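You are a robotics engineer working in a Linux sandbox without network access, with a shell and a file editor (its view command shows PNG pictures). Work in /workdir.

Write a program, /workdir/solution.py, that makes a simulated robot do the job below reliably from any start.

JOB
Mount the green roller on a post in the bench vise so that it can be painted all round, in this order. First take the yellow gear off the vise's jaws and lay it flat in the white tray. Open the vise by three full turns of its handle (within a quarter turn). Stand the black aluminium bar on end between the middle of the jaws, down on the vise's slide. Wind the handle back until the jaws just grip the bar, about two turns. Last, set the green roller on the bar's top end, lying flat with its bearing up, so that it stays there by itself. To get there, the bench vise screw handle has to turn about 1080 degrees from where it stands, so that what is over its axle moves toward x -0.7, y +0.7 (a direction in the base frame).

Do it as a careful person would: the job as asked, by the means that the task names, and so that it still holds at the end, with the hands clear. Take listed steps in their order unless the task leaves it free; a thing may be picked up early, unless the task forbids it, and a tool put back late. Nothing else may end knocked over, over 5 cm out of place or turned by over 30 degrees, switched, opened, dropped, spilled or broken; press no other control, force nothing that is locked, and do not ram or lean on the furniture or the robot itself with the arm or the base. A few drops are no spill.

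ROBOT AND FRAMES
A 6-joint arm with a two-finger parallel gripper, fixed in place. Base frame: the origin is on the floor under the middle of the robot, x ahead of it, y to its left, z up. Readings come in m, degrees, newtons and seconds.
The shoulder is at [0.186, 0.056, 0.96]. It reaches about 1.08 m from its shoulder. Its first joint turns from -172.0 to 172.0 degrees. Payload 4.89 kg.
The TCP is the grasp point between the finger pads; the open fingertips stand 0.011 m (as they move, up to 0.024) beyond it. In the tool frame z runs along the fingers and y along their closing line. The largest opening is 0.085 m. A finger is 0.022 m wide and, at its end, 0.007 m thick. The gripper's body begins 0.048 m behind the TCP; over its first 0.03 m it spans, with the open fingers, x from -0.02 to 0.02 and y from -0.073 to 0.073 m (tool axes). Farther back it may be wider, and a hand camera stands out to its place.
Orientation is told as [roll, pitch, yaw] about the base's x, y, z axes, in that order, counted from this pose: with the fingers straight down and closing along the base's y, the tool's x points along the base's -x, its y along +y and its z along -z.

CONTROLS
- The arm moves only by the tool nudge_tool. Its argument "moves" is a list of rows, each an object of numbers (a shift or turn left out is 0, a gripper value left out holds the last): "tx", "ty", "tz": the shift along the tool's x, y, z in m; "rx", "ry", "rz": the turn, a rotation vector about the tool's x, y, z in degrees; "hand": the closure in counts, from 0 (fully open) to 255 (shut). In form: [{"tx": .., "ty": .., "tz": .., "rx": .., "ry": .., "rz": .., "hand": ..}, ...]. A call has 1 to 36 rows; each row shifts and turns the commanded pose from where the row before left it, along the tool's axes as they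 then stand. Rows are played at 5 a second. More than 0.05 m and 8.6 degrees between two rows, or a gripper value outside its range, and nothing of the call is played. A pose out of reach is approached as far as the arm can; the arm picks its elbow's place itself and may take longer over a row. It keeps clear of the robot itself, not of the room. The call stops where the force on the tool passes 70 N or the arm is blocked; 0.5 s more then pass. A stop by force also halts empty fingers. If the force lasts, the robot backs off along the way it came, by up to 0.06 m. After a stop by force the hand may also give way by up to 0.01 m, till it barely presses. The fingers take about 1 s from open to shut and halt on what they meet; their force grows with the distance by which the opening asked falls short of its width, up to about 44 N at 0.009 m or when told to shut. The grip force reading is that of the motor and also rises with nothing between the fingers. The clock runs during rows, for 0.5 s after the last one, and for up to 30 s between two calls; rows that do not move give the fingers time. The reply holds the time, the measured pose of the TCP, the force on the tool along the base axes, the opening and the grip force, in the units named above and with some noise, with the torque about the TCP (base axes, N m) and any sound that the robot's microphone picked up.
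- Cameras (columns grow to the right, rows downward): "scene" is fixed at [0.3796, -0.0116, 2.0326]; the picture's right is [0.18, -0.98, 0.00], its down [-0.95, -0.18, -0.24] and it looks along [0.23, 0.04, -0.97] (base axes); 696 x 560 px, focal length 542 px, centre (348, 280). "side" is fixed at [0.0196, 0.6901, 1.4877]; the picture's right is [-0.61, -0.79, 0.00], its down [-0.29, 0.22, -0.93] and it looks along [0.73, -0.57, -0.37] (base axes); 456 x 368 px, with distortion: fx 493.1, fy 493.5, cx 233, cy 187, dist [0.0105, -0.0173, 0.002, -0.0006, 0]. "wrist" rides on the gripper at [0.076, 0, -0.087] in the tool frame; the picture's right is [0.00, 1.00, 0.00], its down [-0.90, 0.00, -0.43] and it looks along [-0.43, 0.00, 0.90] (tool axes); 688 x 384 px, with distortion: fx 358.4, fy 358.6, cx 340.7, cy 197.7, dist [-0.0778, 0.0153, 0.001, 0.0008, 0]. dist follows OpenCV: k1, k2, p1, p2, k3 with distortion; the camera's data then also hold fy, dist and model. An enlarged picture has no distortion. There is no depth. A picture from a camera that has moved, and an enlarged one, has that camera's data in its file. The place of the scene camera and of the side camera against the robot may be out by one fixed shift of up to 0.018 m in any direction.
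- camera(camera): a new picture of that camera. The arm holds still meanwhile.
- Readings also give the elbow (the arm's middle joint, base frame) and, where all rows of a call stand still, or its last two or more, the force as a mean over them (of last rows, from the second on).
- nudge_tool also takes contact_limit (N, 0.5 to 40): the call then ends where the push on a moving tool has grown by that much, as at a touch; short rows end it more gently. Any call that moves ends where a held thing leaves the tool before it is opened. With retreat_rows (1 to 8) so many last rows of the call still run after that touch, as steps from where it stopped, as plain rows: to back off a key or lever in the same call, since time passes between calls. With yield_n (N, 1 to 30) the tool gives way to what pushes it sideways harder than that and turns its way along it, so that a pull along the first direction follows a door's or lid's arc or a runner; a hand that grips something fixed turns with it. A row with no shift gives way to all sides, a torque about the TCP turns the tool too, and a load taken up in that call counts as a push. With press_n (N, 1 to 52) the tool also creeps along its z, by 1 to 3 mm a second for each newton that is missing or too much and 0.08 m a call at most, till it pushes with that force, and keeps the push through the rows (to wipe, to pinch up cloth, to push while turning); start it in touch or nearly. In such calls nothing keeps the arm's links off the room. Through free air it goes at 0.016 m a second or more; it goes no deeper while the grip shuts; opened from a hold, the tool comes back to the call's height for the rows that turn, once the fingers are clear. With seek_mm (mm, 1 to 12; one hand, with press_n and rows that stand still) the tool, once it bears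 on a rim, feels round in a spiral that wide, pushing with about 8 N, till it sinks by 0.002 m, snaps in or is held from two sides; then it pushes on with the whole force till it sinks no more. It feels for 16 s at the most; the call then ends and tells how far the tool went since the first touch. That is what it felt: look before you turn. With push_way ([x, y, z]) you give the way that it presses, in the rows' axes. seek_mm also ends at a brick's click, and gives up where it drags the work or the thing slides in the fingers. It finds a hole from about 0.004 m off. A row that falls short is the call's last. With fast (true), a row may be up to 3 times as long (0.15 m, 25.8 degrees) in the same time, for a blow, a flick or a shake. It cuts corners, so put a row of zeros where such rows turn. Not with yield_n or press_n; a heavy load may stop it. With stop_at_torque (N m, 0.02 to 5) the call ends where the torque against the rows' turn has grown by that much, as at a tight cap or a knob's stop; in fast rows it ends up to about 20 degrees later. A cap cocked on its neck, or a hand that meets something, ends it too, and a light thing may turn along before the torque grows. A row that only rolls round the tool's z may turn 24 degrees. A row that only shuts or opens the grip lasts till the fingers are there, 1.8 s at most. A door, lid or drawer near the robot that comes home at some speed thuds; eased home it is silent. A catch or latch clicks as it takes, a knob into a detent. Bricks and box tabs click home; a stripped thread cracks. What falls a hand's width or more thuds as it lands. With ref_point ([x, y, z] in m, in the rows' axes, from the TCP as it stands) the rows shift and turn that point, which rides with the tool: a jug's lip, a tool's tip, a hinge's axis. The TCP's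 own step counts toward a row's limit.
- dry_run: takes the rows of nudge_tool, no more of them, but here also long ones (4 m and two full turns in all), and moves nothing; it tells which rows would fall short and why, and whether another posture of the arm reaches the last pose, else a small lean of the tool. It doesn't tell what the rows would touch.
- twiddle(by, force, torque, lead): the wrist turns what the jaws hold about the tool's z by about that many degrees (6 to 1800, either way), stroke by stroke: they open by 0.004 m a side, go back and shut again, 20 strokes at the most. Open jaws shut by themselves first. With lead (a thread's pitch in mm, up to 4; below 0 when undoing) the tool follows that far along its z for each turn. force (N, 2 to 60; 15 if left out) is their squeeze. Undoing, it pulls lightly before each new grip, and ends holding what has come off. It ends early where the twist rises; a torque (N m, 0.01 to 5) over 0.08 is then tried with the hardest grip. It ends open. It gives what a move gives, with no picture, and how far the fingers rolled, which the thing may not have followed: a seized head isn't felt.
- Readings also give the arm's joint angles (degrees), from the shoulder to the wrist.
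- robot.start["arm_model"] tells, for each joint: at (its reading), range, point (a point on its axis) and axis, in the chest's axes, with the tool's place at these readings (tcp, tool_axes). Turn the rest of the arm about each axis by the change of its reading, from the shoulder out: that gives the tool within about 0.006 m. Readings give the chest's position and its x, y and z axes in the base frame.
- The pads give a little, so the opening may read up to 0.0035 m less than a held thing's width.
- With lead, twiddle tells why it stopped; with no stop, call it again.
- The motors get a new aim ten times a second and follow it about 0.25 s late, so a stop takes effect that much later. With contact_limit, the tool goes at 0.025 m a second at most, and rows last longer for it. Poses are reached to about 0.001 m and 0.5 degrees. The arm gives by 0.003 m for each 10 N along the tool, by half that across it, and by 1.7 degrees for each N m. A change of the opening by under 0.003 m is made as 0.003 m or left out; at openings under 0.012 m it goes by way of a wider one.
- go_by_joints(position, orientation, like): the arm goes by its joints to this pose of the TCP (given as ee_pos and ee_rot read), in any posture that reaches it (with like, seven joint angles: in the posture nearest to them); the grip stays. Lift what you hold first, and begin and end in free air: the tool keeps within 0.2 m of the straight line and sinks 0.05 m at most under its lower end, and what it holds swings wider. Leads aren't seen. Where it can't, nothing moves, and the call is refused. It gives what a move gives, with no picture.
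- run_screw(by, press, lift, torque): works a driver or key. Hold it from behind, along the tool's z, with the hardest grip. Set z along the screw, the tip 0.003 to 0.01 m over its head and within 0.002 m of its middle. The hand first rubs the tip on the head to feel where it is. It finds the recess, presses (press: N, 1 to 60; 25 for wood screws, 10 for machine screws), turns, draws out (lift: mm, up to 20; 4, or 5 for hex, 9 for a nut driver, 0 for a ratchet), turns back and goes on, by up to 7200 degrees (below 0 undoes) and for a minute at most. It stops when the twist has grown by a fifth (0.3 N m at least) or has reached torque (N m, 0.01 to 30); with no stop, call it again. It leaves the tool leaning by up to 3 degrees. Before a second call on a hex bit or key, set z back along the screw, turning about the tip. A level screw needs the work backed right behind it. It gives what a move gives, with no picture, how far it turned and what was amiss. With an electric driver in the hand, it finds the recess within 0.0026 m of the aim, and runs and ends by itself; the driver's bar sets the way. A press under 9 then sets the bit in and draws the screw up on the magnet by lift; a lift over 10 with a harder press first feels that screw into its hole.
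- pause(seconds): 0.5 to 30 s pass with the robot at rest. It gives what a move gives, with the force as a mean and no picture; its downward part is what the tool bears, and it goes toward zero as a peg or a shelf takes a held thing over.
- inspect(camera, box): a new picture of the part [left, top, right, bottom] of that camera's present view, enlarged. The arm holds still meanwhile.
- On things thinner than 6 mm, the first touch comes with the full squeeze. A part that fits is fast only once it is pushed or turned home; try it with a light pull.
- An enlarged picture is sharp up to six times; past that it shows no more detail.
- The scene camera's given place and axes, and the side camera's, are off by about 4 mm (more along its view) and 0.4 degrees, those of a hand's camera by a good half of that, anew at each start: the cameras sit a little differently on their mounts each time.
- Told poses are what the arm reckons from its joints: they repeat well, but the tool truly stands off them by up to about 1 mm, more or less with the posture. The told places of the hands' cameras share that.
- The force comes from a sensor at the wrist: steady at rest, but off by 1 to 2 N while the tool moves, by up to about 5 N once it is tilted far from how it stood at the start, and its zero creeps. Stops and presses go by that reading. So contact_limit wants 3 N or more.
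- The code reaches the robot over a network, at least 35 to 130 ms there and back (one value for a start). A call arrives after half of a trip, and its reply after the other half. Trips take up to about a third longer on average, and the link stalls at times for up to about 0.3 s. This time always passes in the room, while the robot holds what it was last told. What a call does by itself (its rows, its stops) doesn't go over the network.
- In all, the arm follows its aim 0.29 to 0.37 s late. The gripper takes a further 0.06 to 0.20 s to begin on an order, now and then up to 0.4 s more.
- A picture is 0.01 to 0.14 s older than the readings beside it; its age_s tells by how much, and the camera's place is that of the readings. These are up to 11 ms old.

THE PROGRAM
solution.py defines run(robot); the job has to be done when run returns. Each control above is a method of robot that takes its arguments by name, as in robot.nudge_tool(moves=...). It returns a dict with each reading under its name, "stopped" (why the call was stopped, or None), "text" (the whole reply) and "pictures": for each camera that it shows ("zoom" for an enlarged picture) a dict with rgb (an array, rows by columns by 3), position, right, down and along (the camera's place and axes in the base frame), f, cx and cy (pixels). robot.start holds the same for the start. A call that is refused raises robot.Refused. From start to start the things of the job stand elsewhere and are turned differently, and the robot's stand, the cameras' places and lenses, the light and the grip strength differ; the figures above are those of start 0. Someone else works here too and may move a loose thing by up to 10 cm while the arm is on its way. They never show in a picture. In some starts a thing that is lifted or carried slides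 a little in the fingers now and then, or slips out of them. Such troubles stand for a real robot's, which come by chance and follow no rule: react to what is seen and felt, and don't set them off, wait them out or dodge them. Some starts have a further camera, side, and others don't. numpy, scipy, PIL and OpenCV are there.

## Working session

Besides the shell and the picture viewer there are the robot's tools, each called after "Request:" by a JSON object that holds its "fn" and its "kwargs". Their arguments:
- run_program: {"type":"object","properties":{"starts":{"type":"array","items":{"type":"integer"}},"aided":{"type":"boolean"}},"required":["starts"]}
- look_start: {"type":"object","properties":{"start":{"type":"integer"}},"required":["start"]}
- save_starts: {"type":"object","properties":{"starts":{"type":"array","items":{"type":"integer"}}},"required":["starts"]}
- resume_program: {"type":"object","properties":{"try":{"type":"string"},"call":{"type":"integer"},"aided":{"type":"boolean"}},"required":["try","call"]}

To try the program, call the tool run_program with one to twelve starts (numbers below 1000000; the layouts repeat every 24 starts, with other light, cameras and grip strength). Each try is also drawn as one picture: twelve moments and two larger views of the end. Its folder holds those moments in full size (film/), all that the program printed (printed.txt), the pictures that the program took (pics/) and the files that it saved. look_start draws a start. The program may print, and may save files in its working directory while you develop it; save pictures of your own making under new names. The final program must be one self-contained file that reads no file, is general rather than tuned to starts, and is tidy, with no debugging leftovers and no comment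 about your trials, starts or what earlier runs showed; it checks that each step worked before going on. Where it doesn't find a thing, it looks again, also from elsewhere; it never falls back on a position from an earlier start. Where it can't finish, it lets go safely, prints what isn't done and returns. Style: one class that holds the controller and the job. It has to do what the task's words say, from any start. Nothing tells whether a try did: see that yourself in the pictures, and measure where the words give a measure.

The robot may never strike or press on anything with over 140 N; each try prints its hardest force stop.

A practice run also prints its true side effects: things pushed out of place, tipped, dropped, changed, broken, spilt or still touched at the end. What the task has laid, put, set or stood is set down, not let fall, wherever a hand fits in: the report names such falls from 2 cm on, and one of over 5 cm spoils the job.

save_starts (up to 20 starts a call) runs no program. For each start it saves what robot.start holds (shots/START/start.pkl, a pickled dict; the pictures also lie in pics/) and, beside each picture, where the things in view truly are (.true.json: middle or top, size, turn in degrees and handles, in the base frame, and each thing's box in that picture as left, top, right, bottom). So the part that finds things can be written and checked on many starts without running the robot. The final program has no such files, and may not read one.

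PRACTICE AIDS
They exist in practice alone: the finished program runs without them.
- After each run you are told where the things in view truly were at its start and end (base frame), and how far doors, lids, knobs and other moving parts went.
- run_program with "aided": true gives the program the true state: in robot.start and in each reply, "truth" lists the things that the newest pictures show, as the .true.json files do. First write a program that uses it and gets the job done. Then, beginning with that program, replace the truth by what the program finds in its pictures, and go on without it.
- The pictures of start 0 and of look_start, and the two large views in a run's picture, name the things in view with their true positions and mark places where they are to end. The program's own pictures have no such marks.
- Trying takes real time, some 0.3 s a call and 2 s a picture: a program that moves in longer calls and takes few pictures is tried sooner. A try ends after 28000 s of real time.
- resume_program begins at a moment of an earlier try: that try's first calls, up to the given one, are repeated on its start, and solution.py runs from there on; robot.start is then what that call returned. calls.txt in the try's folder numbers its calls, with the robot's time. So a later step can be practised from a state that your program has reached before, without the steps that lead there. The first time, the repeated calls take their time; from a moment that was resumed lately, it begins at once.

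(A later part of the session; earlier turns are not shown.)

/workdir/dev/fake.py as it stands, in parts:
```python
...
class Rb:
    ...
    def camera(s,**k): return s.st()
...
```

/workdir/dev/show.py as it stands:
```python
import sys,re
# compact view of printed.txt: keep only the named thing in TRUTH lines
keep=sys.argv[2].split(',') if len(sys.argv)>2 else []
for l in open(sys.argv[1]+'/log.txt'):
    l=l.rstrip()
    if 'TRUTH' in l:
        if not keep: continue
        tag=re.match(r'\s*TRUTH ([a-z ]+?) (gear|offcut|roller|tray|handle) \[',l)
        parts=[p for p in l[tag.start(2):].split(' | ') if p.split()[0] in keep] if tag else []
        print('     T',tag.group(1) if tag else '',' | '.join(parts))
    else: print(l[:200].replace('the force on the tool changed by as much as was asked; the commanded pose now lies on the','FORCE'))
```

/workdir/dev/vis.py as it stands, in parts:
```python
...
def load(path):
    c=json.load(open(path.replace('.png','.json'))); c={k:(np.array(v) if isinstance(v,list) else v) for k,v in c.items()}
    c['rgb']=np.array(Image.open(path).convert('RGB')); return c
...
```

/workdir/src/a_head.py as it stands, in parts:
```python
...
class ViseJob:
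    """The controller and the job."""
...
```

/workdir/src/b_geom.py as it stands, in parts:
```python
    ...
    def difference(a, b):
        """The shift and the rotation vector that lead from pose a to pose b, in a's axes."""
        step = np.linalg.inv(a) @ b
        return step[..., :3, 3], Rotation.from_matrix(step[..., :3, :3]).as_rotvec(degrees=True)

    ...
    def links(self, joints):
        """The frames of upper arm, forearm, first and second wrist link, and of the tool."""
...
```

Request:
{"fn": "run_program", "kwargs": {"starts": [0,1,4,8,16,22], "aided": true}}

```text
start 0: the program ran to its end; ended at 210 s after 98 calls; force stops 0; side effects: none; picture: runs/008_start0/film.png
truly, at the start (base frame, m): printed gear middle [0.615, -0.092, 1.051], turned -135.0 degrees; flake tray top [1.05, 0.336, 0.889], turned -45.0 degrees; bench vise screw handle middle [0.553, -0.147, 0.927], turned to 360.0 degrees (shut -1080.0, open 5400.0); profile offcut middle [0.867, 0.181, 0.895], turned -162.0 degrees; bench vise jaws top [0.61, -0.091, 0.977], turned -135.0 degrees; printed roller middle [0.962, 0.255, 0.893], turned -135.0 degrees
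truly, at the end (base frame, m): printed gear middle [1.033, 0.333, 0.898], turned -148.0 degrees; flake tray top [1.05, 0.336, 0.889], turned -45.0 degrees; bench vise screw handle middle [0.533, -0.133, 0.934], turned to 685.3 degrees (shut -1080.0, open 5400.0); profile offcut middle [0.609, -0.096, 1.025], turned 135.0 degrees; bench vise jaws top [0.61, -0.091, 0.977], turned -135.0 degrees; printed roller middle [0.607, -0.092, 1.093], turned 165.0 degrees; second printed roller bearing middle [0.607, -0.092, 1.104], slid to 0.0 (shut 0.0, open 0.006); bench vise jaw middle [0.626, -0.074, 0.965], slid to 0.0076 (shut -0.012, open 0.06); green-trim printer print button middle [0.911, -0.174, 1.296], slid to -0.0 (shut 0.0, open 0.003); green-trim printer home button middle [0.93, -0.155, 1.296], slid to -0.0 (shut 0.0, open 0.003); green-trim printer unload button middle [0.949, -0.136, 1.296], slid to -0.0 (shut 0.0, open 0.003); test cube middle [0.912, -0.042, 0.973], turned -125.0 degrees; green-trim printer load button middle [0.968, -0.116, 1.296], slid to -0.0 (shut 0.0, open 0.003); green-trim printer print head middle [0.975, -0.063, 1.103], slid to 0.0 (shut -0.08, open 0.14); green-trim printer heat button middle [0.987, -0.097, 1.296], slid to -0.0 (shut 0.0, open 0.003); green-trim printer bed middle [0.933, -0.064, 0.954], slid to -0.0 (shut -0.02, open 0.12)
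truly, parts that move: bench vise screw handle turns from -1080 (shut) to 5400 (open) degrees: 360 at the start, 360 to 1439.3 on the way, 685.3 at the end; bench vise jaw slides from -12 (shut) to 60 (open) mm: 4 at the start, 4 to 16 on the way, 7.6 at the end; green-trim printer print button slides from 0 (shut) to 3 (open) mm: -0 at the start, -0 to -0 on the way, -0 at the end; green-trim printer home button slides from 0 (shut) to 3 (open) mm: -0 at the start, -0 to -0 on the way, -0 at the end; green-trim printer unload button slides from 0 (shut) to 3 (open) mm: -0 at the start, -0 to -0 on the way, -0 at the end; green-trim printer print head slides from -80 (shut) to 140 (open) mm: 0 at the start, 0 to 0 on the way, 0 at the end; green-trim printer load button slides from 0 (shut) to 3 (open) mm: -0 at the start, -0 to -0 on the way, -0 at the end; green-trim printer bed slides from -20 (shut) to 120 (open) mm: -0 at the start, -0 to -0 on the way, -0 at the end

start 1: the program ran to its end; ended at 76 s after 55 calls; force stops 0; side effects: none; picture: runs/008_start1/film.png
truly, at the start (base frame, m): printed gear middle [0.32, -0.6, 1.051], turned 180.0 degrees; flake tray top [0.93, -0.605, 0.889], turned -90.0 degrees; bench vise screw handle middle [0.236, -0.595, 0.927], turned to 360.0 degrees (shut -1080.0, open 5400.0); profile offcut middle [0.587, -0.613, 0.895], turned 138.0 degrees; bench vise jaws top [0.317, -0.595, 0.977], turned 180.0 degrees; printed roller middle [0.81, -0.6, 0.893], turned 180.0 degrees
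truly, at the end (base frame, m): printed gear middle [0.915, -0.606, 0.898], turned -153.0 degrees; flake tray top [0.93, -0.605, 0.889], turned -90.0 degrees; bench vise screw handle middle [0.236, -0.595, 0.927], turned to 360.0 degrees (shut -1080.0, open 5400.0); profile offcut middle [0.587, -0.613, 0.895], turned 138.0 degrees; bench vise jaws top [0.317, -0.595, 0.977], turned 180.0 degrees; printed roller middle [0.823, -0.628, 0.893], turned -180.0 degrees; bench vise jaw middle [0.344, -0.595, 0.965], slid to 0.004 (shut -0.012, open 0.06)
truly, parts that move: bench vise screw handle turns from -1080 (shut) to 5400 (open) degrees: 360 at the start, 360 to 360 on the way, 360 at the end; bench vise jaw slides from -12 (shut) to 60 (open) mm: 4 at the start, 4 to 4 on the way, 4 at the end; green-trim printer print button slides from 0 (shut) to 3 (open) mm: -0 at the start, -0 to -0 on the way, -0 at the end; green-trim printer home button slides from 0 (shut) to 3 (open) mm: -0 at the start, -0 to -0 on the way, -0 at the end; green-trim printer unload button slides from 0 (shut) to 3 (open) mm: -0 at the start, -0 to -0 on the way, -0 at the end; green-trim printer print head slides from -80 (shut) to 140 (open) mm: 0 at the start, 0 to 0 on the way, 0 at the end; green-trim printer load button slides from 0 (shut) to 3 (open) mm: -0 at the start, -0 to -0 on the way, -0 at the end; green-trim printer bed slides from -20 (shut) to 120 (open) mm: -0 at the start, -0 to -0 on the way, -0 at the end
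LOST time: 30.5
Traceback (most recent call last):
RuntimeError: the arm did not get through (None)

start 4: the program ran to its end; ended at 46 s after 32 calls; force stops 0; side effects: none; picture: runs/008_start4/film.png
truly, at the start (base frame, m): printed gear middle [0.474, -0.658, 1.051], turned -135.0 degrees; flake tray top [0.968, -0.161, 0.889], turned 152.0 degrees; bench vise screw handle middle [0.411, -0.713, 0.927], turned to 360.0 degrees (shut -1080.0, open 5400.0); profile offcut middle [0.673, -0.462, 0.895], turned 144.0 degrees; bench vise jaws top [0.468, -0.656, 0.977], turned -135.0 degrees; printed roller middle [0.82, -0.311, 0.893], turned -135.0 degrees
truly, at the end (base frame, m): printed gear middle [0.968, -0.161, 0.898], turned -82.0 degrees; flake tray top [0.968, -0.161, 0.889], turned 151.0 degrees; bench vise screw handle middle [0.411, -0.713, 0.927], turned to 360.0 degrees (shut -1080.0, open 5400.0); profile offcut middle [0.673, -0.462, 0.895], turned 144.0 degrees; bench vise jaws top [0.468, -0.656, 0.977], turned -135.0 degrees; printed roller middle [0.82, -0.311, 0.893], turned -135.0 degrees; flake tray middle [0.968, -0.161, 0.905], turned 151.0 degrees; cube printer print button middle [1.086, -0.215, 0.933], slid to -0.0 (shut 0.0, open 0.003); cube printer home button middle [1.106, -0.196, 0.933], slid to -0.0 (shut 0.0, open 0.003); cube printer power switch middle [1.036, -0.286, 0.936], turned to -12.0 degrees (shut -12.0, open 12.0); cube printer unload button middle [1.125, -0.177, 0.933], slid to -0.0 (shut 0.0, open 0.003); cube printer load button middle [1.144, -0.158, 0.933], slid to -0.0 (shut 0.0, open 0.003); cube printer heat button middle [1.163, -0.139, 0.933], slid to -0.0 (shut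 0.0, open 0.003); cube printer right levelling wheel middle [1.089, -0.332, 0.961], turned to 180.0 degrees (shut 0.0, open 270.0); second printed roller bearing middle [0.82, -0.311, 0.904], slid to 0.0 (shut 0.0, open 0.006); cube printer left levelling wheel middle [1.202, -0.219, 0.961], turned to 90.0 degrees (shut 0.0, open 270.0)
truly, parts that move: bench vise screw handle turns from -1080 (shut) to 5400 (open) degrees: 360 at the start, 360 to 360 on the way, 360 at the end; bench vise jaw slides from -12 (shut) to 60 (open) mm: 4 at the start, 4 to 4 on the way, 4 at the end; green-trim printer print button slides from 0 (shut) to 3 (open) mm: -0 at the start, -0 to -0 on the way, -0 at the end; green-trim printer home button slides from 0 (shut) to 3 (open) mm: -0 at the start, -0 to -0 on the way, -0 at the end; green-trim printer unload button slides from 0 (shut) to 3 (open) mm: -0 at the start, -0 to -0 on the way, -0 at the end; green-trim printer print head slides from -80 (shut) to 140 (open) mm: 0 at the start, 0 to 0 on the way, 0 at the end; green-trim printer load button slides from 0 (shut) to 3 (open) mm: -0 at the start, -0 to -0 on the way, -0 at the end; green-trim printer bed slides from -20 (shut) to 120 (open) mm: -0 at the start, -0 to -0 on the way, -0 at the end
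Traceback (most recent call last):
RuntimeError: found no free way for the arm

start 8: the program ran to its end; ended at 242 s after 135 calls; force stops 0; side effects: none; picture: runs/008_start8/film.png
truly, at the start (base frame, m): printed gear middle [0.55, 0.32, 1.051], turned -90.0 degrees; flake tray top [0.555, 0.93, 0.889], turned 0.0 degrees; bench vise screw handle middle [0.545, 0.236, 0.927], turned to 360.0 degrees (shut -1080.0, open 5400.0); profile offcut middle [0.597, 0.571, 0.895], turned 94.0 degrees; bench vise jaws top [0.545, 0.317, 0.977], turned -90.0 degrees; printed roller middle [0.55, 0.81, 0.893], turned -90.0 degrees
truly, at the end (base frame, m): printed gear middle [0.545, 0.917, 0.898], turned -152.0 degrees; flake tray top [0.555, 0.93, 0.889], turned 0.0 degrees; bench vise screw handle middle [0.521, 0.233, 0.934], turned to 685.6 degrees (shut -1080.0, open 5400.0); profile offcut middle [0.546, 0.313, 1.025], turned 0.0 degrees; bench vise jaws top [0.545, 0.317, 0.977], turned -90.0 degrees; printed roller middle [0.544, 0.314, 1.093], turned -22.0 degrees; second printed roller bearing middle [0.544, 0.314, 1.104], slid to 0.0 (shut 0.0, open 0.006); bench vise jaw middle [0.545, 0.341, 0.965], slid to 0.0076 (shut -0.012, open 0.06); green-trim printer print button middle [0.817, 0.471, 1.296], slid to -0.0 (shut 0.0, open 0.003); green-trim printer home button middle [0.817, 0.498, 1.296], slid to -0.0 (shut 0.0, open 0.003); green-trim printer unload button middle [0.817, 0.525, 1.296], slid to -0.0 (shut 0.0, open 0.003); green-trim printer load button middle [0.817, 0.552, 1.296], slid to -0.0 (shut 0.0, open 0.003); test cube middle [0.725, 0.565, 0.973], turned -80.0 degrees; green-trim printer print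 head middle [0.784, 0.595, 1.103], slid to 0.0 (shut -0.08, open 0.14); green-trim printer heat button middle [0.817, 0.579, 1.296], slid to -0.0 (shut 0.0, open 0.003); green-trim printer bed middle [0.755, 0.565, 0.954], slid to -0.0 (shut -0.02, open 0.12)
truly, parts that move: bench vise screw handle turns from -1080 (shut) to 5400 (open) degrees: 360 at the start, 360 to 1439 on the way, 685.6 at the end; bench vise jaw slides from -12 (shut) to 60 (open) mm: 4 at the start, 4 to 16 on the way, 7.6 at the end; green-trim printer print button slides from 0 (shut) to 3 (open) mm: -0 at the start, -0 to -0 on the way, -0 at the end; green-trim printer print head slides from -80 (shut) to 140 (open) mm: 0 at the start, 0 to 0 on the way, 0 at the end; green-trim printer home button slides from 0 (shut) to 3 (open) mm: -0 at the start, -0 to -0 on the way, -0 at the end; green-trim printer unload button slides from 0 (shut) to 3 (open) mm: -0 at the start, -0 to -0 on the way, -0 at the end; green-trim printer load button slides from 0 (shut) to 3 (open) mm: -0 at the start, -0 to -0 on the way, -0 at the end; green-trim printer bed slides from -20 (shut) to 120 (open) mm: -0 at the start, -0 to -0 on the way, -0 at the end
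LOST time: 128.2

start 16: the program ran to its end; ended at 59 s after 35 calls; force stops 0; side effects: none; picture: runs/008_start16/film.png
truly, at the start (base frame, m): printed gear middle [0.32, -0.55, 1.051], turned 180.0 degrees; flake tray top [0.998, -0.536, 0.889], turned 84.0 degrees; bench vise screw handle middle [0.236, -0.545, 0.927], turned to 360.0 degrees (shut -1080.0, open 5400.0); profile offcut middle [0.58, -0.571, 0.895], turned 47.0 degrees; bench vise jaws top [0.317, -0.545, 0.977], turned 180.0 degrees; printed roller middle [0.81, -0.55, 0.893], turned 180.0 degrees; bench vise jaw middle [0.344, -0.545, 0.965], slid to 0.004 (shut -0.012, open 0.06)
truly, at the end (base frame, m): printed gear middle [0.985, -0.534, 0.898], turned -121.0 degrees; flake tray top [0.998, -0.536, 0.889], turned 84.0 degrees; bench vise screw handle middle [0.236, -0.545, 0.927], turned to 360.0 degrees (shut -1080.0, open 5400.0); profile offcut middle [0.58, -0.571, 0.895], turned 47.0 degrees; bench vise jaws top [0.317, -0.545, 0.977], turned 180.0 degrees; printed roller middle [0.81, -0.55, 0.893], turned 180.0 degrees; bench vise jaw middle [0.344, -0.545, 0.965], slid to 0.004 (shut -0.012, open 0.06)
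truly, parts that move: bench vise screw handle turns from -1080 (shut) to 5400 (open) degrees: 360 at the start, 360 to 360 on the way, 360 at the end; bench vise jaw slides from -12 (shut) to 60 (open) mm: 4 at the start, 4 to 4 on the way, 4 at the end; green-trim printer print button slides from 0 (shut) to 3 (open) mm: -0 at the start, -0 to -0 on the way, -0 at the end; green-trim printer home button slides from 0 (shut) to 3 (open) mm: -0 at the start, -0 to -0 on the way, -0 at the end; green-trim printer unload button slides from 0 (shut) to 3 (open) mm: -0 at the start, -0 to -0 on the way, -0 at the end; green-trim printer print head slides from -80 (shut) to 140 (open) mm: 0 at the start, 0 to 0 on the way, 0 at the end; green-trim printer load button slides from 0 (shut) to 3 (open) mm: -0 at the start, -0 to -0 on the way, -0 at the end; green-trim printer bed slides from -20 (shut) to 120 (open) mm: -0 at the start, -0 to -0 on the way, -0 at the end
Traceback (most recent call last):
RuntimeError: the arm did not get through (None)

start 22: the program ran to its end; ended at 66 s after 39 calls; force stops 0; side effects: vise screw is still touched; picture: runs/008_start22/film.png
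truly, at the start (base frame, m): printed gear middle [0.42, -0.45, 1.051], turned -180.0 degrees; flake tray top [1.03, -0.455, 0.889], turned -90.0 degrees; bench vise screw handle middle [0.337, -0.445, 0.927], turned to 360.0 degrees (shut -1080.0, open 5400.0); profile offcut middle [0.767, -0.476, 0.895], turned 16.0 degrees; printed roller middle [0.91, -0.45, 0.893], turned -180.0 degrees
truly, at the end (base frame, m): printed gear middle [1.03, -0.455, 0.898], turned -85.0 degrees; flake tray top [1.03, -0.455, 0.889], turned -90.0 degrees; bench vise screw handle middle [0.334, -0.405, 0.986], turned to 608.2 degrees (shut -1080.0, open 5400.0); profile offcut middle [0.767, -0.476, 0.895], turned 16.0 degrees; bench vise jaws top [0.417, -0.445, 0.977], turned -180.0 degrees; printed roller middle [0.91, -0.45, 0.893], turned -180.0 degrees; bench vise jaw middle [0.441, -0.445, 0.965], slid to 0.0068 (shut -0.012, open 0.06); test cube middle [0.665, -0.625, 0.973], turned -170.0 degrees
truly, parts that move: bench vise screw handle turns from -1080 (shut) to 5400 (open) degrees: 360 at the start, 360 to 608.2 on the way, 608.2 at the end; bench vise jaw slides from -12 (shut) to 60 (open) mm: 4 at the start, 4 to 6.8 on the way, 6.8 at the end; green-trim printer print head slides from -80 (shut) to 140 (open) mm: 0 at the start, 0 to 0 on the way, 0 at the end; green-trim printer bed slides from -20 (shut) to 120 (open) mm: -0 at the start, -0 to -0 on the way, -0 at the end; green-trim printer gantry slides from -90 (shut) to 95 (open) mm: -0 at the start, -0 to -0 on the way, -0 at the end; green-trim printer power switch turns from -12 (shut) to 12 (open) degrees: -12 at the start, -12 to -12 on the way, -12 at the end; second printed roller bearing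 slides from 0 (shut) to 6 (open) mm: 0 at the start, 0 to 0 on the way, 0 at the end; cube printer power switch turns from -12 (shut) to 12 (open) degrees: -12 at the start, -12 to -12 on the way, -12 at the end
Traceback (most recent call last):
```

```bash
cd /workdir; python3 dev/show.py runs/008_start1 gear,roller | cut -c1-260 | head -75; tail -12 runs/008_start1/calls.txt | cut -c1-300
```

```text
     T measure all gear [0.0033 0.005  1.051 ] yaw 0 tilt 0  | roller [-0.4867  0.005   0.893 ] yaw 0 tilt 0 
survey 15 0 -93.99910181192566
survey 285 0 -0.4499141934482589
survey 195 0 93.1130152137547
[16.1] at view | F [-1.7 -0.2  1.4] gap 0.0851 0.0 None
     T measure gear gear [0.0033 0.005  1.051 ] yaw 0 tilt 0  | roller [-0.4867  0.005   0.893 ] yaw 0 tilt 0 
[19.6] above | F [-1.  -0.5  1.3] gap 0.042 0.0 None
     T above gear [0.0033 0.005  1.051 ] yaw 0 tilt 0  | roller [-0.4867  0.005   0.893 ] yaw 0 tilt 0 
[21.8] down (array([ 0.0007, -0.0003,  0.0002]), array([-0.2   ,  0.1   ,  0.0002])) | F [-0.7 -0.3  1.3] gap 0.042 0.0 None
[23.4] shut (array([ 0.0003, -0.0004, -0.0003]), array([ 0.1125,  0.099 , -0.2785])) | F [-0.6 -1.   3.1] gap 0.0164 26.6 None
     T gripped gear [0.0053 0.006  1.051 ] yaw 0 tilt 0  INHAND [ 0.0106 -0.0017  0.0241] [1.042, 1.06] | roller [-0.4867  0.005   0.893 ] yaw 0 tilt 0 
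[24.6] lifted | F [-0.9 -0.4  0.4] gap 0.0164 27.1 None
     T lifted gear [0.0043 0.007  1.062 ] yaw 0 tilt 0  INHAND [ 0.0105 -0.0012  0.0245] [1.053, 1.071] | roller [-0.4867  0.005   0.893 ] yaw 0 tilt 0 
[30.5] carried | F [-0.2 -0.3  0.3] gap 0.0 21.7 stopped in row 26: the held thing left the tool; the commanded pose is now the measured one
     T carried gear [-0.4217  0.017   0.894 ] yaw 21 tilt 0  INHAND [ 0.0574 -0.0316  0.0244] [0.885, 0.903] | roller [-0.4997  0.033   0.893 ] yaw 0 tilt 0 
LOST time: 30.5
ee_pos: [0.7831, -0.6054, 0.9522]
ee_rot: [0.1, -45.9, -44.8]
contact_force: [0.2, 0.3, 0.3]
moment: [0.02, 0.02, 0.04]
finger_gap: 0.0
finger_force: 21.7
joint angles: [-48.9, 52.3, 0.0, 63.6, 161.7, 86.9, -2.9]
elbow: [0.286, -0.2489, 1.2201]
joints allow a turn about the tool's z of: [170.0, -170.0]
chest position: [0.0002, -0.0, 0.96]
chest axes: [[1.0, 0.0, -0.0001], [0.0, 1.0, 0.0], [0.0001, 0.0, 1.0]]
stopped in row 26: the held thing left the tool; the commanded pose is now the measured one
     T lost gear [-0.4217  0.017   0.894 ] yaw 21 tilt 0  | roller [-0.4997  0.033   0.893 ] yaw 0 tilt 0 
     T measure gear gear [-0.4217  0.017   0.894 ] yaw 21 tilt 0  | roller [-0.4997  0.033   0.893 ] yaw 0 tilt 0 
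[38.9] at view | F [-0.7 -0.   0.7] gap 0.0851 0.1 None
     T measure gear gear [-0.4217  0.017   0.894 ] yaw 21 tilt 0  | roller [-0.4997  0.033   0.893 ] yaw 0 tilt 0 
[42.6] above | F [-0.3 -0.5  1.1] gap 0.0423 0.1 None
     T above gear [-0.4217  0.017   0.894 ] yaw 21 tilt 0  | roller [-0.4997  0.033   0.893 ] yaw 0 tilt 0 
[44.9] down (array([-0.0002,  0.0003, -0.0004]), array([-0.0689,  0.0997,  0.1512])) | F [-0.4 -0.5  1.6] gap 0.0423 0.1 None
[46.6] shut (array([-0.0001,  0.0002, -0.0003]), array([-0.0688, -0.0003,  0.1509])) | F [-0.5 -0.5  1.6] gap 0.0175 26.9 None
     T gripped gear [-0.4207  0.018   0.894 ] yaw 21 tilt 0  INHAND [ 0.0102 -0.0016  0.0249] [0.885, 0.903] | roller [-0.4997  0.033   0.893 ] yaw 0 tilt 0 
[47.7] lifted | F [-0.4 -0.2  0.4] gap 0.0175 27.2 None
     T lifted gear [-0.4207  0.018   0.91  ] yaw 21 tilt 0  INHAND [ 0.0101 -0.0018  0.0251] [0.901, 0.919] | roller [-0.4997  0.033   0.893 ] yaw 0 tilt 0 
[50.6] carried | F [-0.4 -0.2  0.5] gap 0.0175 26.8 None
     T carried gear [-0.5917  0.01    0.945 ] yaw 28 tilt 0  INHAND [ 0.011  -0.0014  0.0246] [0.936, 0.954] | roller [-0.4997  0.033   0.893 ] yaw 0 tilt 0 
[53.2] near (array([-0.0037, -0.0001, -0.0047]), array([-0.0627, -0.1005, -0.3015])) | F [-0.4 -0.   1.2] gap 0.0175 26.8 None
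[56.3] touch [-0.0006  0.0002  0.0002] | F [-0.8 -0.4  1.7] gap 0.0175 26.8 stopped in row 12: FORCE row's line, as 
     T touch gear [-0.5917  0.011   0.898 ] yaw 28 tilt 0  INHAND [ 0.011  -0.002   0.0241] [0.889, 0.907] | roller [-0.4997  0.033   0.893 ] yaw 0 tilt 0 
[58.0] opened | F [-0.6 -0.5  1. ] gap 0.0423 0.0 None
     T opened gear [-0.5917  0.011   0.898 ] yaw 27 tilt 0  | roller [-0.4997  0.033   0.893 ] yaw 0 tilt 0 
[59.7] left | F [-0.5 -0.4  0.7] gap 0.0423 0.1 None
     T left gear [-0.5917  0.011   0.898 ] yaw 27 tilt 0  | roller [-0.4997  0.033   0.893 ] yaw 0 tilt 0 
Traceback (most recent call last):
  File "solution.py", line 702, in run
    try: ViseJob(robot).run()
         ~~~~~~~~~~~~~~~~~~^^
  File "solution.py", line 678, in run
    self.travel(self.crank_poses(A, -25, 0.016, 0.04)); self.log('crank ready'); self.tell('ready', pics=True)
    ~~~~~~~~~~~^^^^^^^^^^^^^^^^^^^^^^^^^^^^^^^^^^^^^^^
  File "solution.py", line 394, in travel
    raise RuntimeError(f"the arm did not get through ({stopped})")
RuntimeError: the arm did not get through (None)
44 50.7 s camera
45 53.2 s nudge_tool
46 56.3 s nudge_tool
47 58.0 s nudge_tool
48 59.7 s nudge_tool
49 59.8 s camera
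50 59.8 s camera
51 61.8 s nudge_tool
52 70.8 s nudge_tool
53 73.9 s nudge_tool
54 74.8 s nudge_tool
55 75.7 s nudge_tool
```

```bash
cd /workdir && python3 dev/show.py runs/008_start8 offcut | cut -c1-230 | grep -n -B14 -A32 LOST; tail -22 runs/008_start22/log.txt | cut -c1-250;  tail -5 runs/008_start22/calls.txt | cut -c1-400; tail -8 runs/008_start16/calls.txt | cut -c1-300
```

```text
41-[109.3] opened | F [-0.2  0.8  1.8] gap 0.0439 0.1 None
42-     T opened offcut [-0.3007 -0.002   0.895 ] yaw -175 tilt 0 
43-[111.0] left | F [-0.1  0.2 -0.1] gap 0.0439 0.1 None
44-     T left offcut [-0.3007 -0.002   0.895 ] yaw -175 tilt 0 
45-     T measure bar offcut [-0.3007 -0.002   0.895 ] yaw -175 tilt 0 
46-[119.0] at view | F [-0.5 -0.2 -0.5] gap 0.0852 0.0 None
47-     T measure bar offcut [-0.3007 -0.002   0.895 ] yaw -175 tilt 0 
48-[122.6] above | F [-0.5 -0.2 -0.1] gap 0.0444 0.1 None
49-     T above offcut [-0.3007 -0.002   0.895 ] yaw -175 tilt 0 
50-[124.9] down (array([-0.0004, -0.0013, -0.0001]), array([-0.1349,  0.0998,  0.197 ])) | F [-0.5 -0.2  0. ] gap 0.0444 0.0 None
51-[126.6] shut (array([-0.0002, -0.001 , -0.0001]), array([ 0.1656, -0.1997,  0.1974])) | F [-0.4 -0.2  0.1] gap 0.0199 26.6 None
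52-     T gripped offcut [-0.3007 -0.002   0.895 ] yaw -175 tilt 0  INHAND [0.0406 0.0009 0.0246] [0.885, 0.905]
53-[128.2] lifted | F [-0.2 -0.3 -0.4] gap 0.0 21.4 stopped in row 4: the held thing left the tool; the commanded pose is now the measured one
54-     T lifted offcut [-0.3017 -0.002   0.895 ] yaw -175 tilt 0  INHAND [0.0316 0.0001 0.0677] [0.885, 0.905]
55:LOST time: 128.2
56-ee_pos: [0.5392, 0.6677, 0.9562]
57-ee_rot: [0.1, 10.0, 95.4]
58-contact_force: [-0.3, 0.2, -0.4]
59-moment: [-0.06, -0.07, -0.02]
60-finger_gap: 0.0
61-finger_force: 21.4
62-joint angles: [47.1, 56.1, 0.0, 32.6, 81.9, 97.4, -47.8]
63-elbow: [0.2951, 0.2631, 1.1968]
64-joints allow a turn about the tool's z of: [220.0, -120.0]
65-chest position: [0.0001, -0.0, 0.96]
66-chest axes: [[1.0, 0.0, 0.0], [0.0, 1.0, 0.0], [0.0, 0.0, 1.0]]
67-stopped in row 4: the held thing left the tool; the commanded pose is now the measured one
68-     T lost offcut [-0.3017 -0.002   0.895 ] yaw -175 tilt 0 
69-     T measure bar offcut [-0.3017 -0.002   0.895 ] yaw -175 tilt 0 
70-[136.0] at view | F [-0.3  0.1  0.1] gap 0.0852 0.0 None
71-     T measure bar offcut [-0.3017 -0.002   0.895 ] yaw -175 tilt 0 
72-[139.6] above | F [-0.3 -0.2  0.1] gap 0.0444 0.0 None
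73-     T above offcut [-0.3017 -0.002   0.895 ] yaw -175 tilt 0 
74-[141.9] down (array([-0.0003, -0.0004, -0.0002]), array([-0.2351,  0.1997,  0.1972])) | F [-0.1 -0.7  0.6] gap 0.0444 0.1 None
75-[143.7] shut (array([-0.0003, -0.0003, -0.0002]), array([-0.2351,  0.1997,  0.1972])) | F [-0.1 -0.3  0.1] gap 0.0199 26.7 None
76-     T gripped offcut [-0.3017 -0.002   0.895 ] yaw -175 tilt 0  INHAND [0.0405 0.     0.025 ] [0.885, 0.905]
77-[145.2] lifted | F [-0.3  0.  -0.9] gap 0.0199 26.7 None
78-     T lifted offcut [-0.3017 -0.003   0.94  ] yaw -175 tilt 0  INHAND [0.0401 0.0007 0.0246] [0.929, 0.95]
79-[152.6] carried | F [-3.4 -2.1 -1.7] gap 0.0199 26.7 None
80-     T carried offcut [0.0143 0.     1.113 ] yaw -69 tilt 90  INHAND [0.0404 0.0004 0.0251] [1.053, 1.173]
81-[156.8] near (array([-0.0055, -0.0007, -0.0015]), array([-0.1153,  0.0983,  0.1755])) | F [-3.  -2.  -1.3] gap 0.0199 26.5 None
82-[159.4] touch [0.0004 0.0005 0.0007] | F [-3.1 -1.9 -0.5] gap 0.0199 27.1 stopped in row 10: FORCE row's line, as fa
83-     T touch offcut [0.0143 0.001  1.025 ] yaw -98 tilt 90  INHAND [0.0409 0.     0.0251] [0.965, 1.085]
84-[161.1] opened | F [-3.1 -2.1 -0.7] gap 0.0439 0.1 None
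85-     T opened offcut [0.0143 0.001  1.025 ] yaw 90 tilt 90 
86-[162.8] left | F [-3.  -1.8 -1.3] gap 0.0439 0.1 None
87-     T left offcut [0.0143 0.001  1.025 ] yaw 90 tilt 90 
[57.0] crank ready | F [2.5 0.  1.2] gap 0.0 33.3 None
   TRUTH ready gear [-0.6067  0.01    0.898 ] yaw 95 tilt 0  | offcut [-0.3437  0.031   0.895 ] yaw -164 tilt 0  | roller [-0.4867  0.005   0.893 ] yaw 0 tilt 0  | tray [-0.6067  0.01    0.889 ] yaw 90 tilt None  | handle [0.0863 0.     0.927 ] yaw -
[59.9] crank in | F [ 2.8 -0.3  1.1] gap 0.0 33.2 None
Traceback (most recent call last):
  File "solution.py", line 702, in run
    try: ViseJob(robot).run()
         ~~~~~~~~~~~~~~~~~~^^
  File "solution.py", line 680, in run
    self.wind(A, np.linspace(-25, 1068, 108)[1:]); self.log('opened vise'); self.jaw_gap = 0.028
    ~~~~~~~~~^^^^^^^^^^^^^^^^^^^^^^^^^^^^^^^^^^^^
  File "solution.py", line 670, in wind
    return self.play(self.crank_poses(attitude, angles, gaps), **options)
           ~~~~~~~~~^^^^^^^^^^^^^^^^^^^^^^^^^^^^^^^^^^^^^^^^^^^^^^^^^^^^^
  File "solution.py", line 334, in play
    self.reading = self.robot.nudge_tool(moves=rows, **options)
                   ~~~~~~~~~~~~~~~~~~~~~^^^^^^^^^^^^^^^^^^^^^^^
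Refused: row 1 steps farther than a row can; nothing moved
34 57.0 s nudge_tool
35 57.1 s camera
36 57.3 s camera
37 59.9 s nudge_tool
38 65.9 s nudge_tool
28 41.5 s nudge_tool
29 41.6 s camera
30 41.7 s camera
31 43.5 s nudge_tool
32 52.8 s nudge_tool
33 56.9 s nudge_tool
34 57.8 s nudge_tool
35 58.8 s nudge_tool
```

View /workdir/runs/008_start22/film.png

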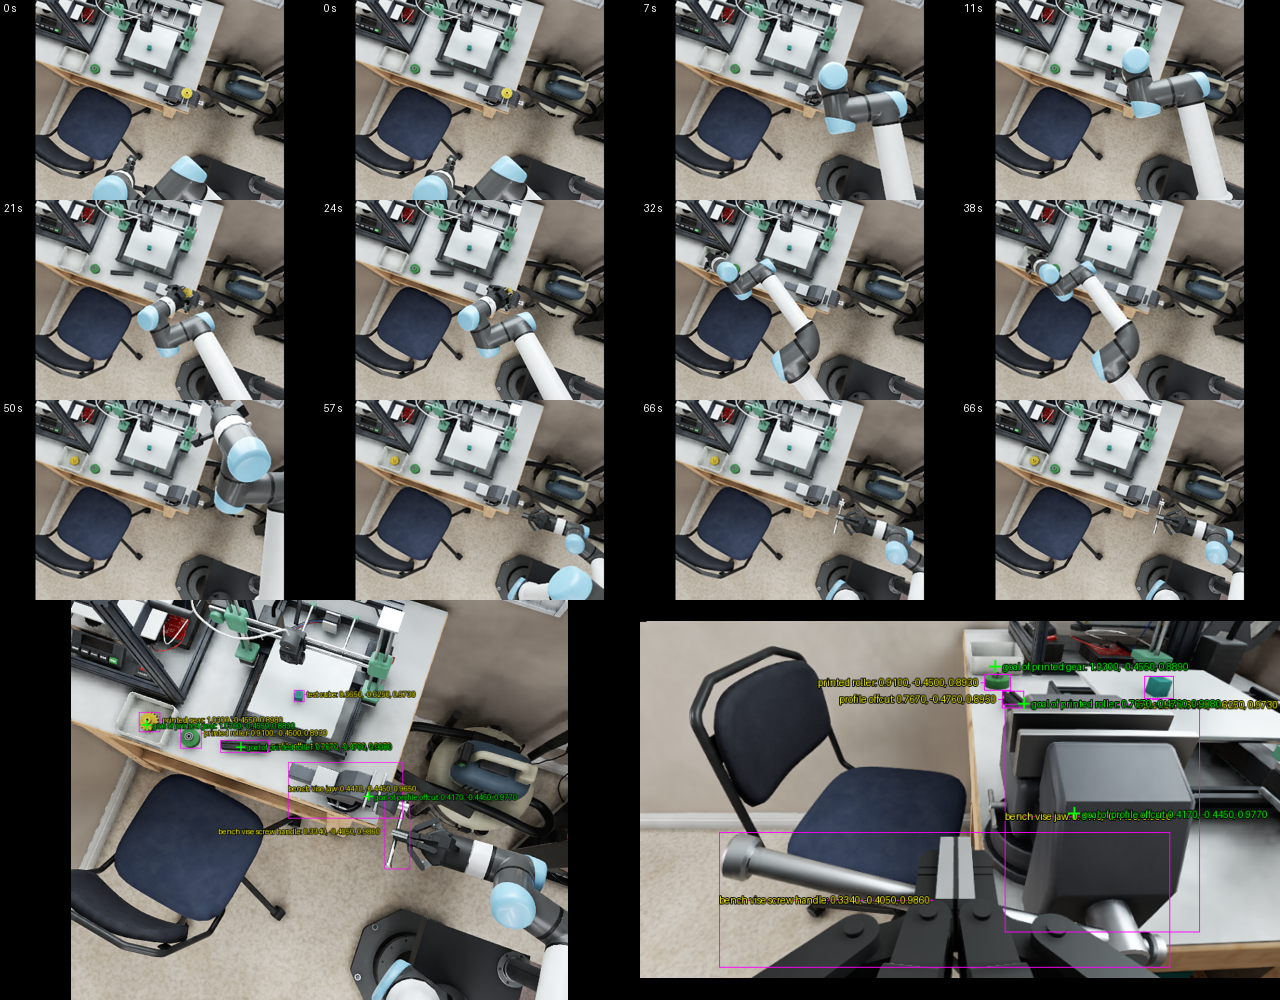

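View /workdir/runs/008_start1/film.png

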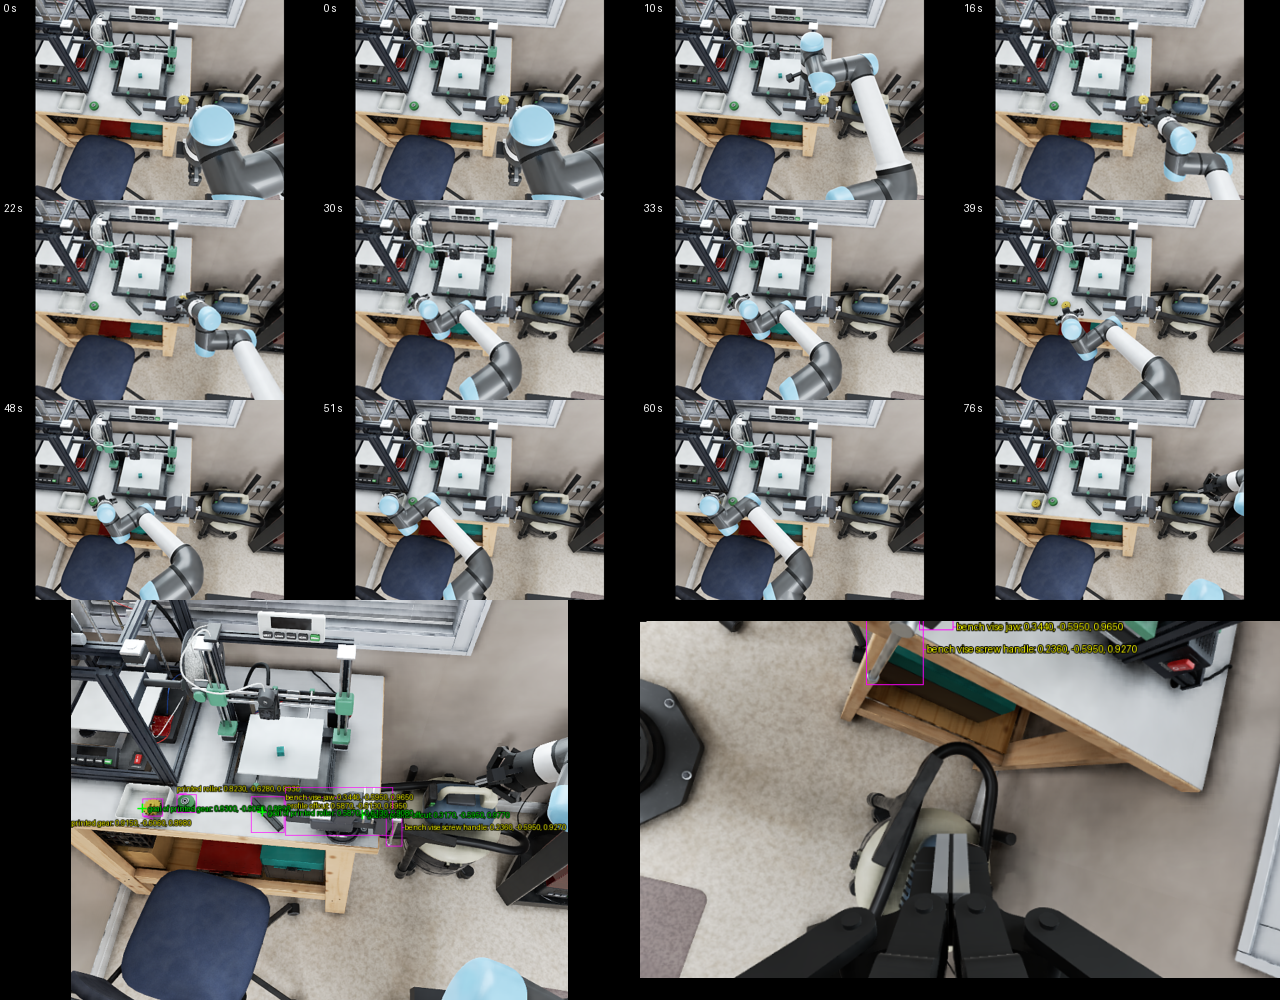

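```bash
cd /workdir && cat > dev/probe1.py <<'E'
def run(robot):
    j = ViseJob(robot); np.set_printoptions(precision=3, suppress=True, linewidth=200)
    print(robot.start['text'])
    q0 = j.joints
    def dry(qs):
        poses = np.concatenate([[j.tool], j.links(np.array(qs))[-1]])
        steps = np.hstack(j.difference(poses[:-1], poses[1:]))
        return robot.dry_run(moves=[dict(zip(("tx", "ty", "tz", "rx", "ry", "rz"), map(float, s))) for s in steps])
    for q2, q3, q4, q5 in ((20,110,90,30),(0,130,100,30),(-15,130,100,60),(40,80,70,30),(60,50,70,60),(-10,70,70,90),(10,60,70,90)):
        a = np.array([-70, q2, q3, q4, q5, 0.]); b = a.copy(); b[0] = -160
        qs = list(np.linspace(q0, a, 6)[1:]) + list(np.linspace(a, b, 31)[1:])
        r = dry(qs); print((q2,q3,q4,q5), r['text'][:600], [k for k in r])
    for q2, q3, q4, q5 in ((20,110,90,30),(-10,70,70,90)):
        a = np.array([40, q2, q3, q4, q5, 0.]); b = a.copy(); b[0] = 160
        qs = list(np.linspace(q0, a, 6)[1:]) + list(np.linspace(a, b, 31)[1:])
        r = dry(qs); print((q2,q3,q4,q5), r['text'][:600])
    robot.camera(camera='side'); robot.camera(camera='scene')
E
cat src/a_head.py src/b_geom.py src/c_motion.py dev/probe1.py > solution.py; python3 - <<'E'
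import pickle,glob,numpy as np
for i in list(range(34))+[43,67]+list(range(1003,1011)):
    s=pickle.load(open(f'/workdir/shots/{i}/start.pkl','rb')); print(i,s['joint angles'],s['chest position'],np.round(s['pictures']['scene']['position'],2))
E
```

```text
0 [-66.1, -6.2, 0.0, 71.5, 65.4, 90.0, -66.1] [-0.0003, 0.0001, 0.9598] [ 0.38 -0.01  2.03]
1 [-67.7, -16.6, 0.0, 76.0, 59.4, 89.9, -67.8] [0.0001, -0.0, 0.96] [ 0.39 -0.1   1.96]
2 [11.0, -19.3, 0.0, 82.2, 63.0, 90.1, 11.0] [-0.0, -0.0002, 0.9599] [0.75 0.29 1.98]
3 [9.2, -17.3, 0.0, 76.0, 58.8, 90.0, 9.4] [-0.0001, -0.0001, 0.9602] [0.2  0.29 1.99]
4 [-70.1, -4.9, 0.0, 68.1, 63.2, 90.0, -70.1] [-0.0001, 0.0001, 0.9598] [ 0.12 -0.49  2.26]
5 [-86.9, -9.1, 0.0, 84.4, 75.4, 90.0, -86.8] [0.0, -0.0, 0.96] [ 0.29 -0.25  2.  ]
6 [-3.6, -18.8, 0.0, 78.7, 59.9, 89.8, -3.6] [-0.0, -0.0, 0.96] [ 0.4  -0.16  2.  ]
7 [-14.3, -10.6, 0.0, 81.7, 71.1, 90.0, -14.3] [0.0001, 0.0002, 0.96] [0.27 0.27 1.99]
8 [47.1, -8.2, 0.0, 71.1, 62.8, 90.0, 47.1] [0.0001, -0.0, 0.96] [0.32 0.28 2.  ]
9 [-26.5, -18.9, 0.0, 78.3, 59.4, 90.0, -26.5] [0.0001, -0.0, 0.96] [ 0.41 -0.25  1.97]
10 [94.6, -0.3, 0.0, 73.5, 73.2, 90.0, 94.5] [-0.0001, -0.0001, 0.9602] [0.11 0.39 2.  ]
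11 [-14.4, -18.3, 0.0, 76.6, 58.3, 89.9, -14.3] [-0.0, -0.0, 0.9601] [ 0.4  -0.27  1.98]
12 [-105.5, 0.4, 0.0, 79.0, 79.4, 90.0, -105.4] [-0.0, 0.0002, 0.9599] [ 0.49 -0.3   2.04]
13 [-30.8, -3.8, 0.0, 79.4, 75.5, 90.0, -30.9] [-0.0, -0.0001, 0.96] [ 0.79 -0.25  1.98]
14 [-36.5, -10.4, 0.0, 81.9, 71.5, 90.1, -36.6] [0.0001, -0.0, 0.9599] [ 0.75 -0.28  2.  ]
15 [-33.2, -10.8, 0.0, 83.0, 72.2, 90.0, -33.3] [-0.0002, -0.0001, 0.9598] [0.39 0.31 2.08]
16 [-108.3, -4.4, 0.0, 83.6, 79.2, 90.0, -108.2] [0.0, -0.0, 0.96] [ 0.34 -0.3   2.04]
17 [-62.3, -9.9, 0.0, 80.2, 70.3, 90.0, -62.3] [0.0001, -0.0, 0.9598] [ 0.1  -0.56  1.96]
18 [-64.8, -7.3, 0.0, 75.5, 68.1, 90.0, -64.9] [0.0001, -0.0001, 0.96] [ 0.35 -0.65  2.  ]
19 [-7.3, -6.4, 0.0, 83.3, 76.8, 90.1, -7.2] [0.0001, 0.0, 0.9599] [ 0.33 -0.57  2.09]
20 [-54.0, -19.0, 0.0, 80.9, 61.9, 89.9, -54.1] [-0.0, -0.0, 0.96] [ 0.37 -0.23  2.02]
21 [-113.8, 9.2, 0.0, 69.5, 78.6, 90.0, -113.8] [0.0001, 0.0001, 0.9599] [ 0.32 -0.16  2.02]
22 [-24.4, -3.9, 0.0, 80.0, 76.1, 90.0, -24.4] [0.0001, -0.0001, 0.9601] [ 0.46 -0.2   2.05]
23 [-112.3, -3.8, 0.0, 83.1, 79.3, 90.0, -112.3] [0.0001, 0.0, 0.96] [ 0.38 -0.19  2.05]
24 [6.8, -10.2, 0.0, 82.0, 72.0, 89.8, 7.0] [0.0, -0.0001, 0.9599] [0.41 0.1  2.01]
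25 [-71.5, -15.6, 0.0, 73.8, 58.2, 90.0, -71.5] [0.0001, -0.0001, 0.9599] [ 0.35 -0.32  2.01]
26 [-28.3, -18.6, 0.0, 77.2, 58.6, 90.0, -28.3] [-0.0001, 0.0002, 0.9599] [ 0.42 -0.02  1.94]
27 [38.5, -15.0, 0.0, 74.9, 59.8, 90.0, 38.5] [0.0002, 0.0001, 0.96] [0.29 0.06 2.3 ]
28 [-76.6, -8.0, 0.0, 83.3, 75.2, 90.0, -76.6] [-0.0001, 0.0, 0.9599] [ 0.48 -0.43  2.  ]
29 [-91.4, -5.7, 0.0, 79.4, 73.7, 90.0, -91.4] [0.0, -0.0002, 0.9601] [ 0.32 -0.29  2.01]
30 [-47.3, -9.5, 0.0, 79.8, 70.3, 89.9, -47.3] [-0.0002, -0.0001, 0.9601] [ 0.36 -0.27  1.94]
31 [56.1, -14.1, 0.0, 77.1, 62.9, 89.9, 56.1] [-0.0, 0.0001, 0.9601] [0.34 0.16 1.98]
32 [19.2, -15.7, 0.0, 72.8, 57.1, 89.9, 19.2] [-0.0002, 0.0001, 0.9601] [0.33 0.36 2.02]
33 [-57.1, -14.3, 0.0, 85.8, 71.5, 90.0, -57.0] [-0.0, -0.0, 0.96] [ 0.45 -0.3   1.95]
43 [-104.6, -4.9, 0.0, 84.1, 79.2, 90.0, -104.6] [0.0, 0.0002, 0.9599] [ 0.29 -0.6   2.  ]
67 [-76.5, -18.6, 0.0, 84.6, 66.0, 90.0, -76.4] [-0.0, 0.0001, 0.9599] [ 0.33 -0.56  2.02]
1003 [-114.4, -3.4, 0.0, 82.7, 79.3, 90.0, -114.4] [-0.0001, 0.0001, 0.9599] [ 0.27 -0.5   2.04]
1004 [-99.0, -5.8, 0.0, 84.8, 79.1, 90.0, -99.0] [0.0002, 0.0001, 0.9599] [ 0.58 -0.06  2.01]
1005 [-78.6, -12.3, 0.0, 82.9, 70.6, 90.0, -78.6] [-0.0001, -0.0001, 0.96] [ 0.57 -0.67  2.03]
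1006 [-70.3, -16.9, 0.0, 77.5, 60.6, 89.9, -70.3] [0.0001, 0.0, 0.9599] [ 0.68 -0.5   2.05]
1007 [-91.1, -5.9, 0.0, 79.9, 74.1, 90.0, -91.1] [0.0001, 0.0001, 0.96] [ 0.43 -0.24  2.03]
1008 [-25.4, -10.9, 0.0, 82.7, 71.9, 90.0, -25.4] [-0.0, -0.0002, 0.9599] [0.85 0.02 2.04]
1009 [-32.3, -11.5, 0.0, 86.1, 74.7, 90.0, -32.3] [0.0001, -0.0001, 0.9599] [ 0.39 -0.23  2.04]
1010 [4.3, -17.0, 0.0, 74.5, 57.5, 90.0, 4.3] [0.0, 0.0001, 0.9601] [0.38 0.02 1.96]
```

Request:
{"fn": "run_program", "kwargs": {"starts": [1], "aided": true}}

```text
start 1: the program ran to its end; ended at 1 s after 11 calls; force stops 0; side effects: none; picture: runs/009_start1/film.png
truly, at the start (base frame, m): printed gear middle [0.32, -0.6, 1.051], turned 180.0 degrees; flake tray top [0.93, -0.605, 0.889], turned -90.0 degrees; bench vise screw handle middle [0.236, -0.595, 0.927], turned to 360.0 degrees (shut -1080.0, open 5400.0); profile offcut middle [0.587, -0.613, 0.895], turned 138.0 degrees; bench vise jaws top [0.317, -0.595, 0.977], turned 180.0 degrees; printed roller middle [0.81, -0.6, 0.893], turned 180.0 degrees
truly, at the end (base frame, m): printed gear middle [0.32, -0.6, 1.051], turned 180.0 degrees; flake tray top [0.93, -0.605, 0.889], turned -90.0 degrees; bench vise screw handle middle [0.236, -0.595, 0.927], turned to 360.0 degrees (shut -1080.0, open 5400.0); profile offcut middle [0.587, -0.613, 0.895], turned 138.0 degrees; bench vise jaws top [0.317, -0.595, 0.977], turned 180.0 degrees; printed roller middle [0.81, -0.6, 0.893], turned 180.0 degrees
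truly, parts that move: bench vise screw handle turns from -1080 (shut) to 5400 (open) degrees: 360 at the start, 360 to 360 on the way, 360 at the end
4 m and 0.0 degrees; no clear posture reaches the last pose from here; it does with the tool turned by [5.0, 10.0, -10.0] degrees about the base axes) ['stopped', 'text', 'would fall short', 'truth', 'pictures']
(0, 130, 100, 30) would fall short: row 19, 20, 21, 22, 23, 24, 25, 26, 27, 28, 29, 30, 31, 32, 33, 34, 35 (row 19: the arm would meet the robot's body; short by 0.025 m and 3.0 degrees; another posture of the arm reaches the last pose) ['stopped', 'text', 'would fall short', 'truth', 'pictures']
(-15, 130, 100, 60) would fall short: row 18, 19, 20, 21, 22, 23, 24, 25, 26, 27, 28, 29, 30, 31, 32, 33, 34, 35 (row 18: the arm would meet the robot's body; short by 0.019 m and 3.0 degrees; no clear posture reaches the last pose from here; it does with the tool turned by [11.0, -6.0, 8.0] degrees about the base axes) ['stopped', 'text', 'would fall short', 'truth', 'pictures']
(40, 80, 70, 30) would fall short: row 21, 22, 23, 24, 25, 26, 27, 28, 29, 30, 31, 32, 33, 34, 35 (row 21: the arm would meet the robot's body; short by 0.027 m and 2.0 degrees; no clear posture reaches the last pose from here) ['stopped', 'text', 'would fall short', 'truth', 'pictures']
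(60, 50, 70, 60) would fall short: row 32, 33, 34, 35 (row 32: the arm would meet the robot's body; short by 0.017 m and 1.0 degrees; no clear posture reaches the last pose from here) ['stopped', 'text', 'would fall short', 'truth', 'pictures']
(-10, 70, 70, 90) would fall short: row 10, 11, 12, 13, 14, 15, 16, 17, 18, 19, 20, 21, 22, 23, 24, 25, 26, 27, 28, 29, 30, 31, 32, 33, 34, 35 (row 10: the arm would meet the robot's body; short by 0.017 m and 2.0 degrees; another posture of the arm reaches the last pose) ['stopped', 'text', 'would fall short', 'truth', 'pictures']
(10, 60, 70, 90) would fall short: row 20, 21, 22, 23, 24, 25, 26, 27, 28, 29, 30, 31, 32, 33, 34, 35 (row 20: the arm would meet the robot's body; short by 0.024 m and 3.0 degrees; another posture of the arm reaches the last pose) ['stopped', 'text', 'would fall short', 'truth', 'pictures']
(20, 110, 90, 30) would fall short: row 27, 28, 29, 30, 31, 32, 33, 34, 35 (row 27: the arm would meet the robot's body; short by 0.022 m and 2.0 degrees; no clear posture reaches the last pose from here)
(-10, 70, 70, 90) would fall short: row 18, 19, 20, 21, 22, 23, 24, 25, 26, 27, 28, 29, 30, 31, 32, 33, 34, 35 (row 18: the arm would meet the robot's body; short by 0.024 m and 3.0 degrees; another posture of the arm reaches the last pose)
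```

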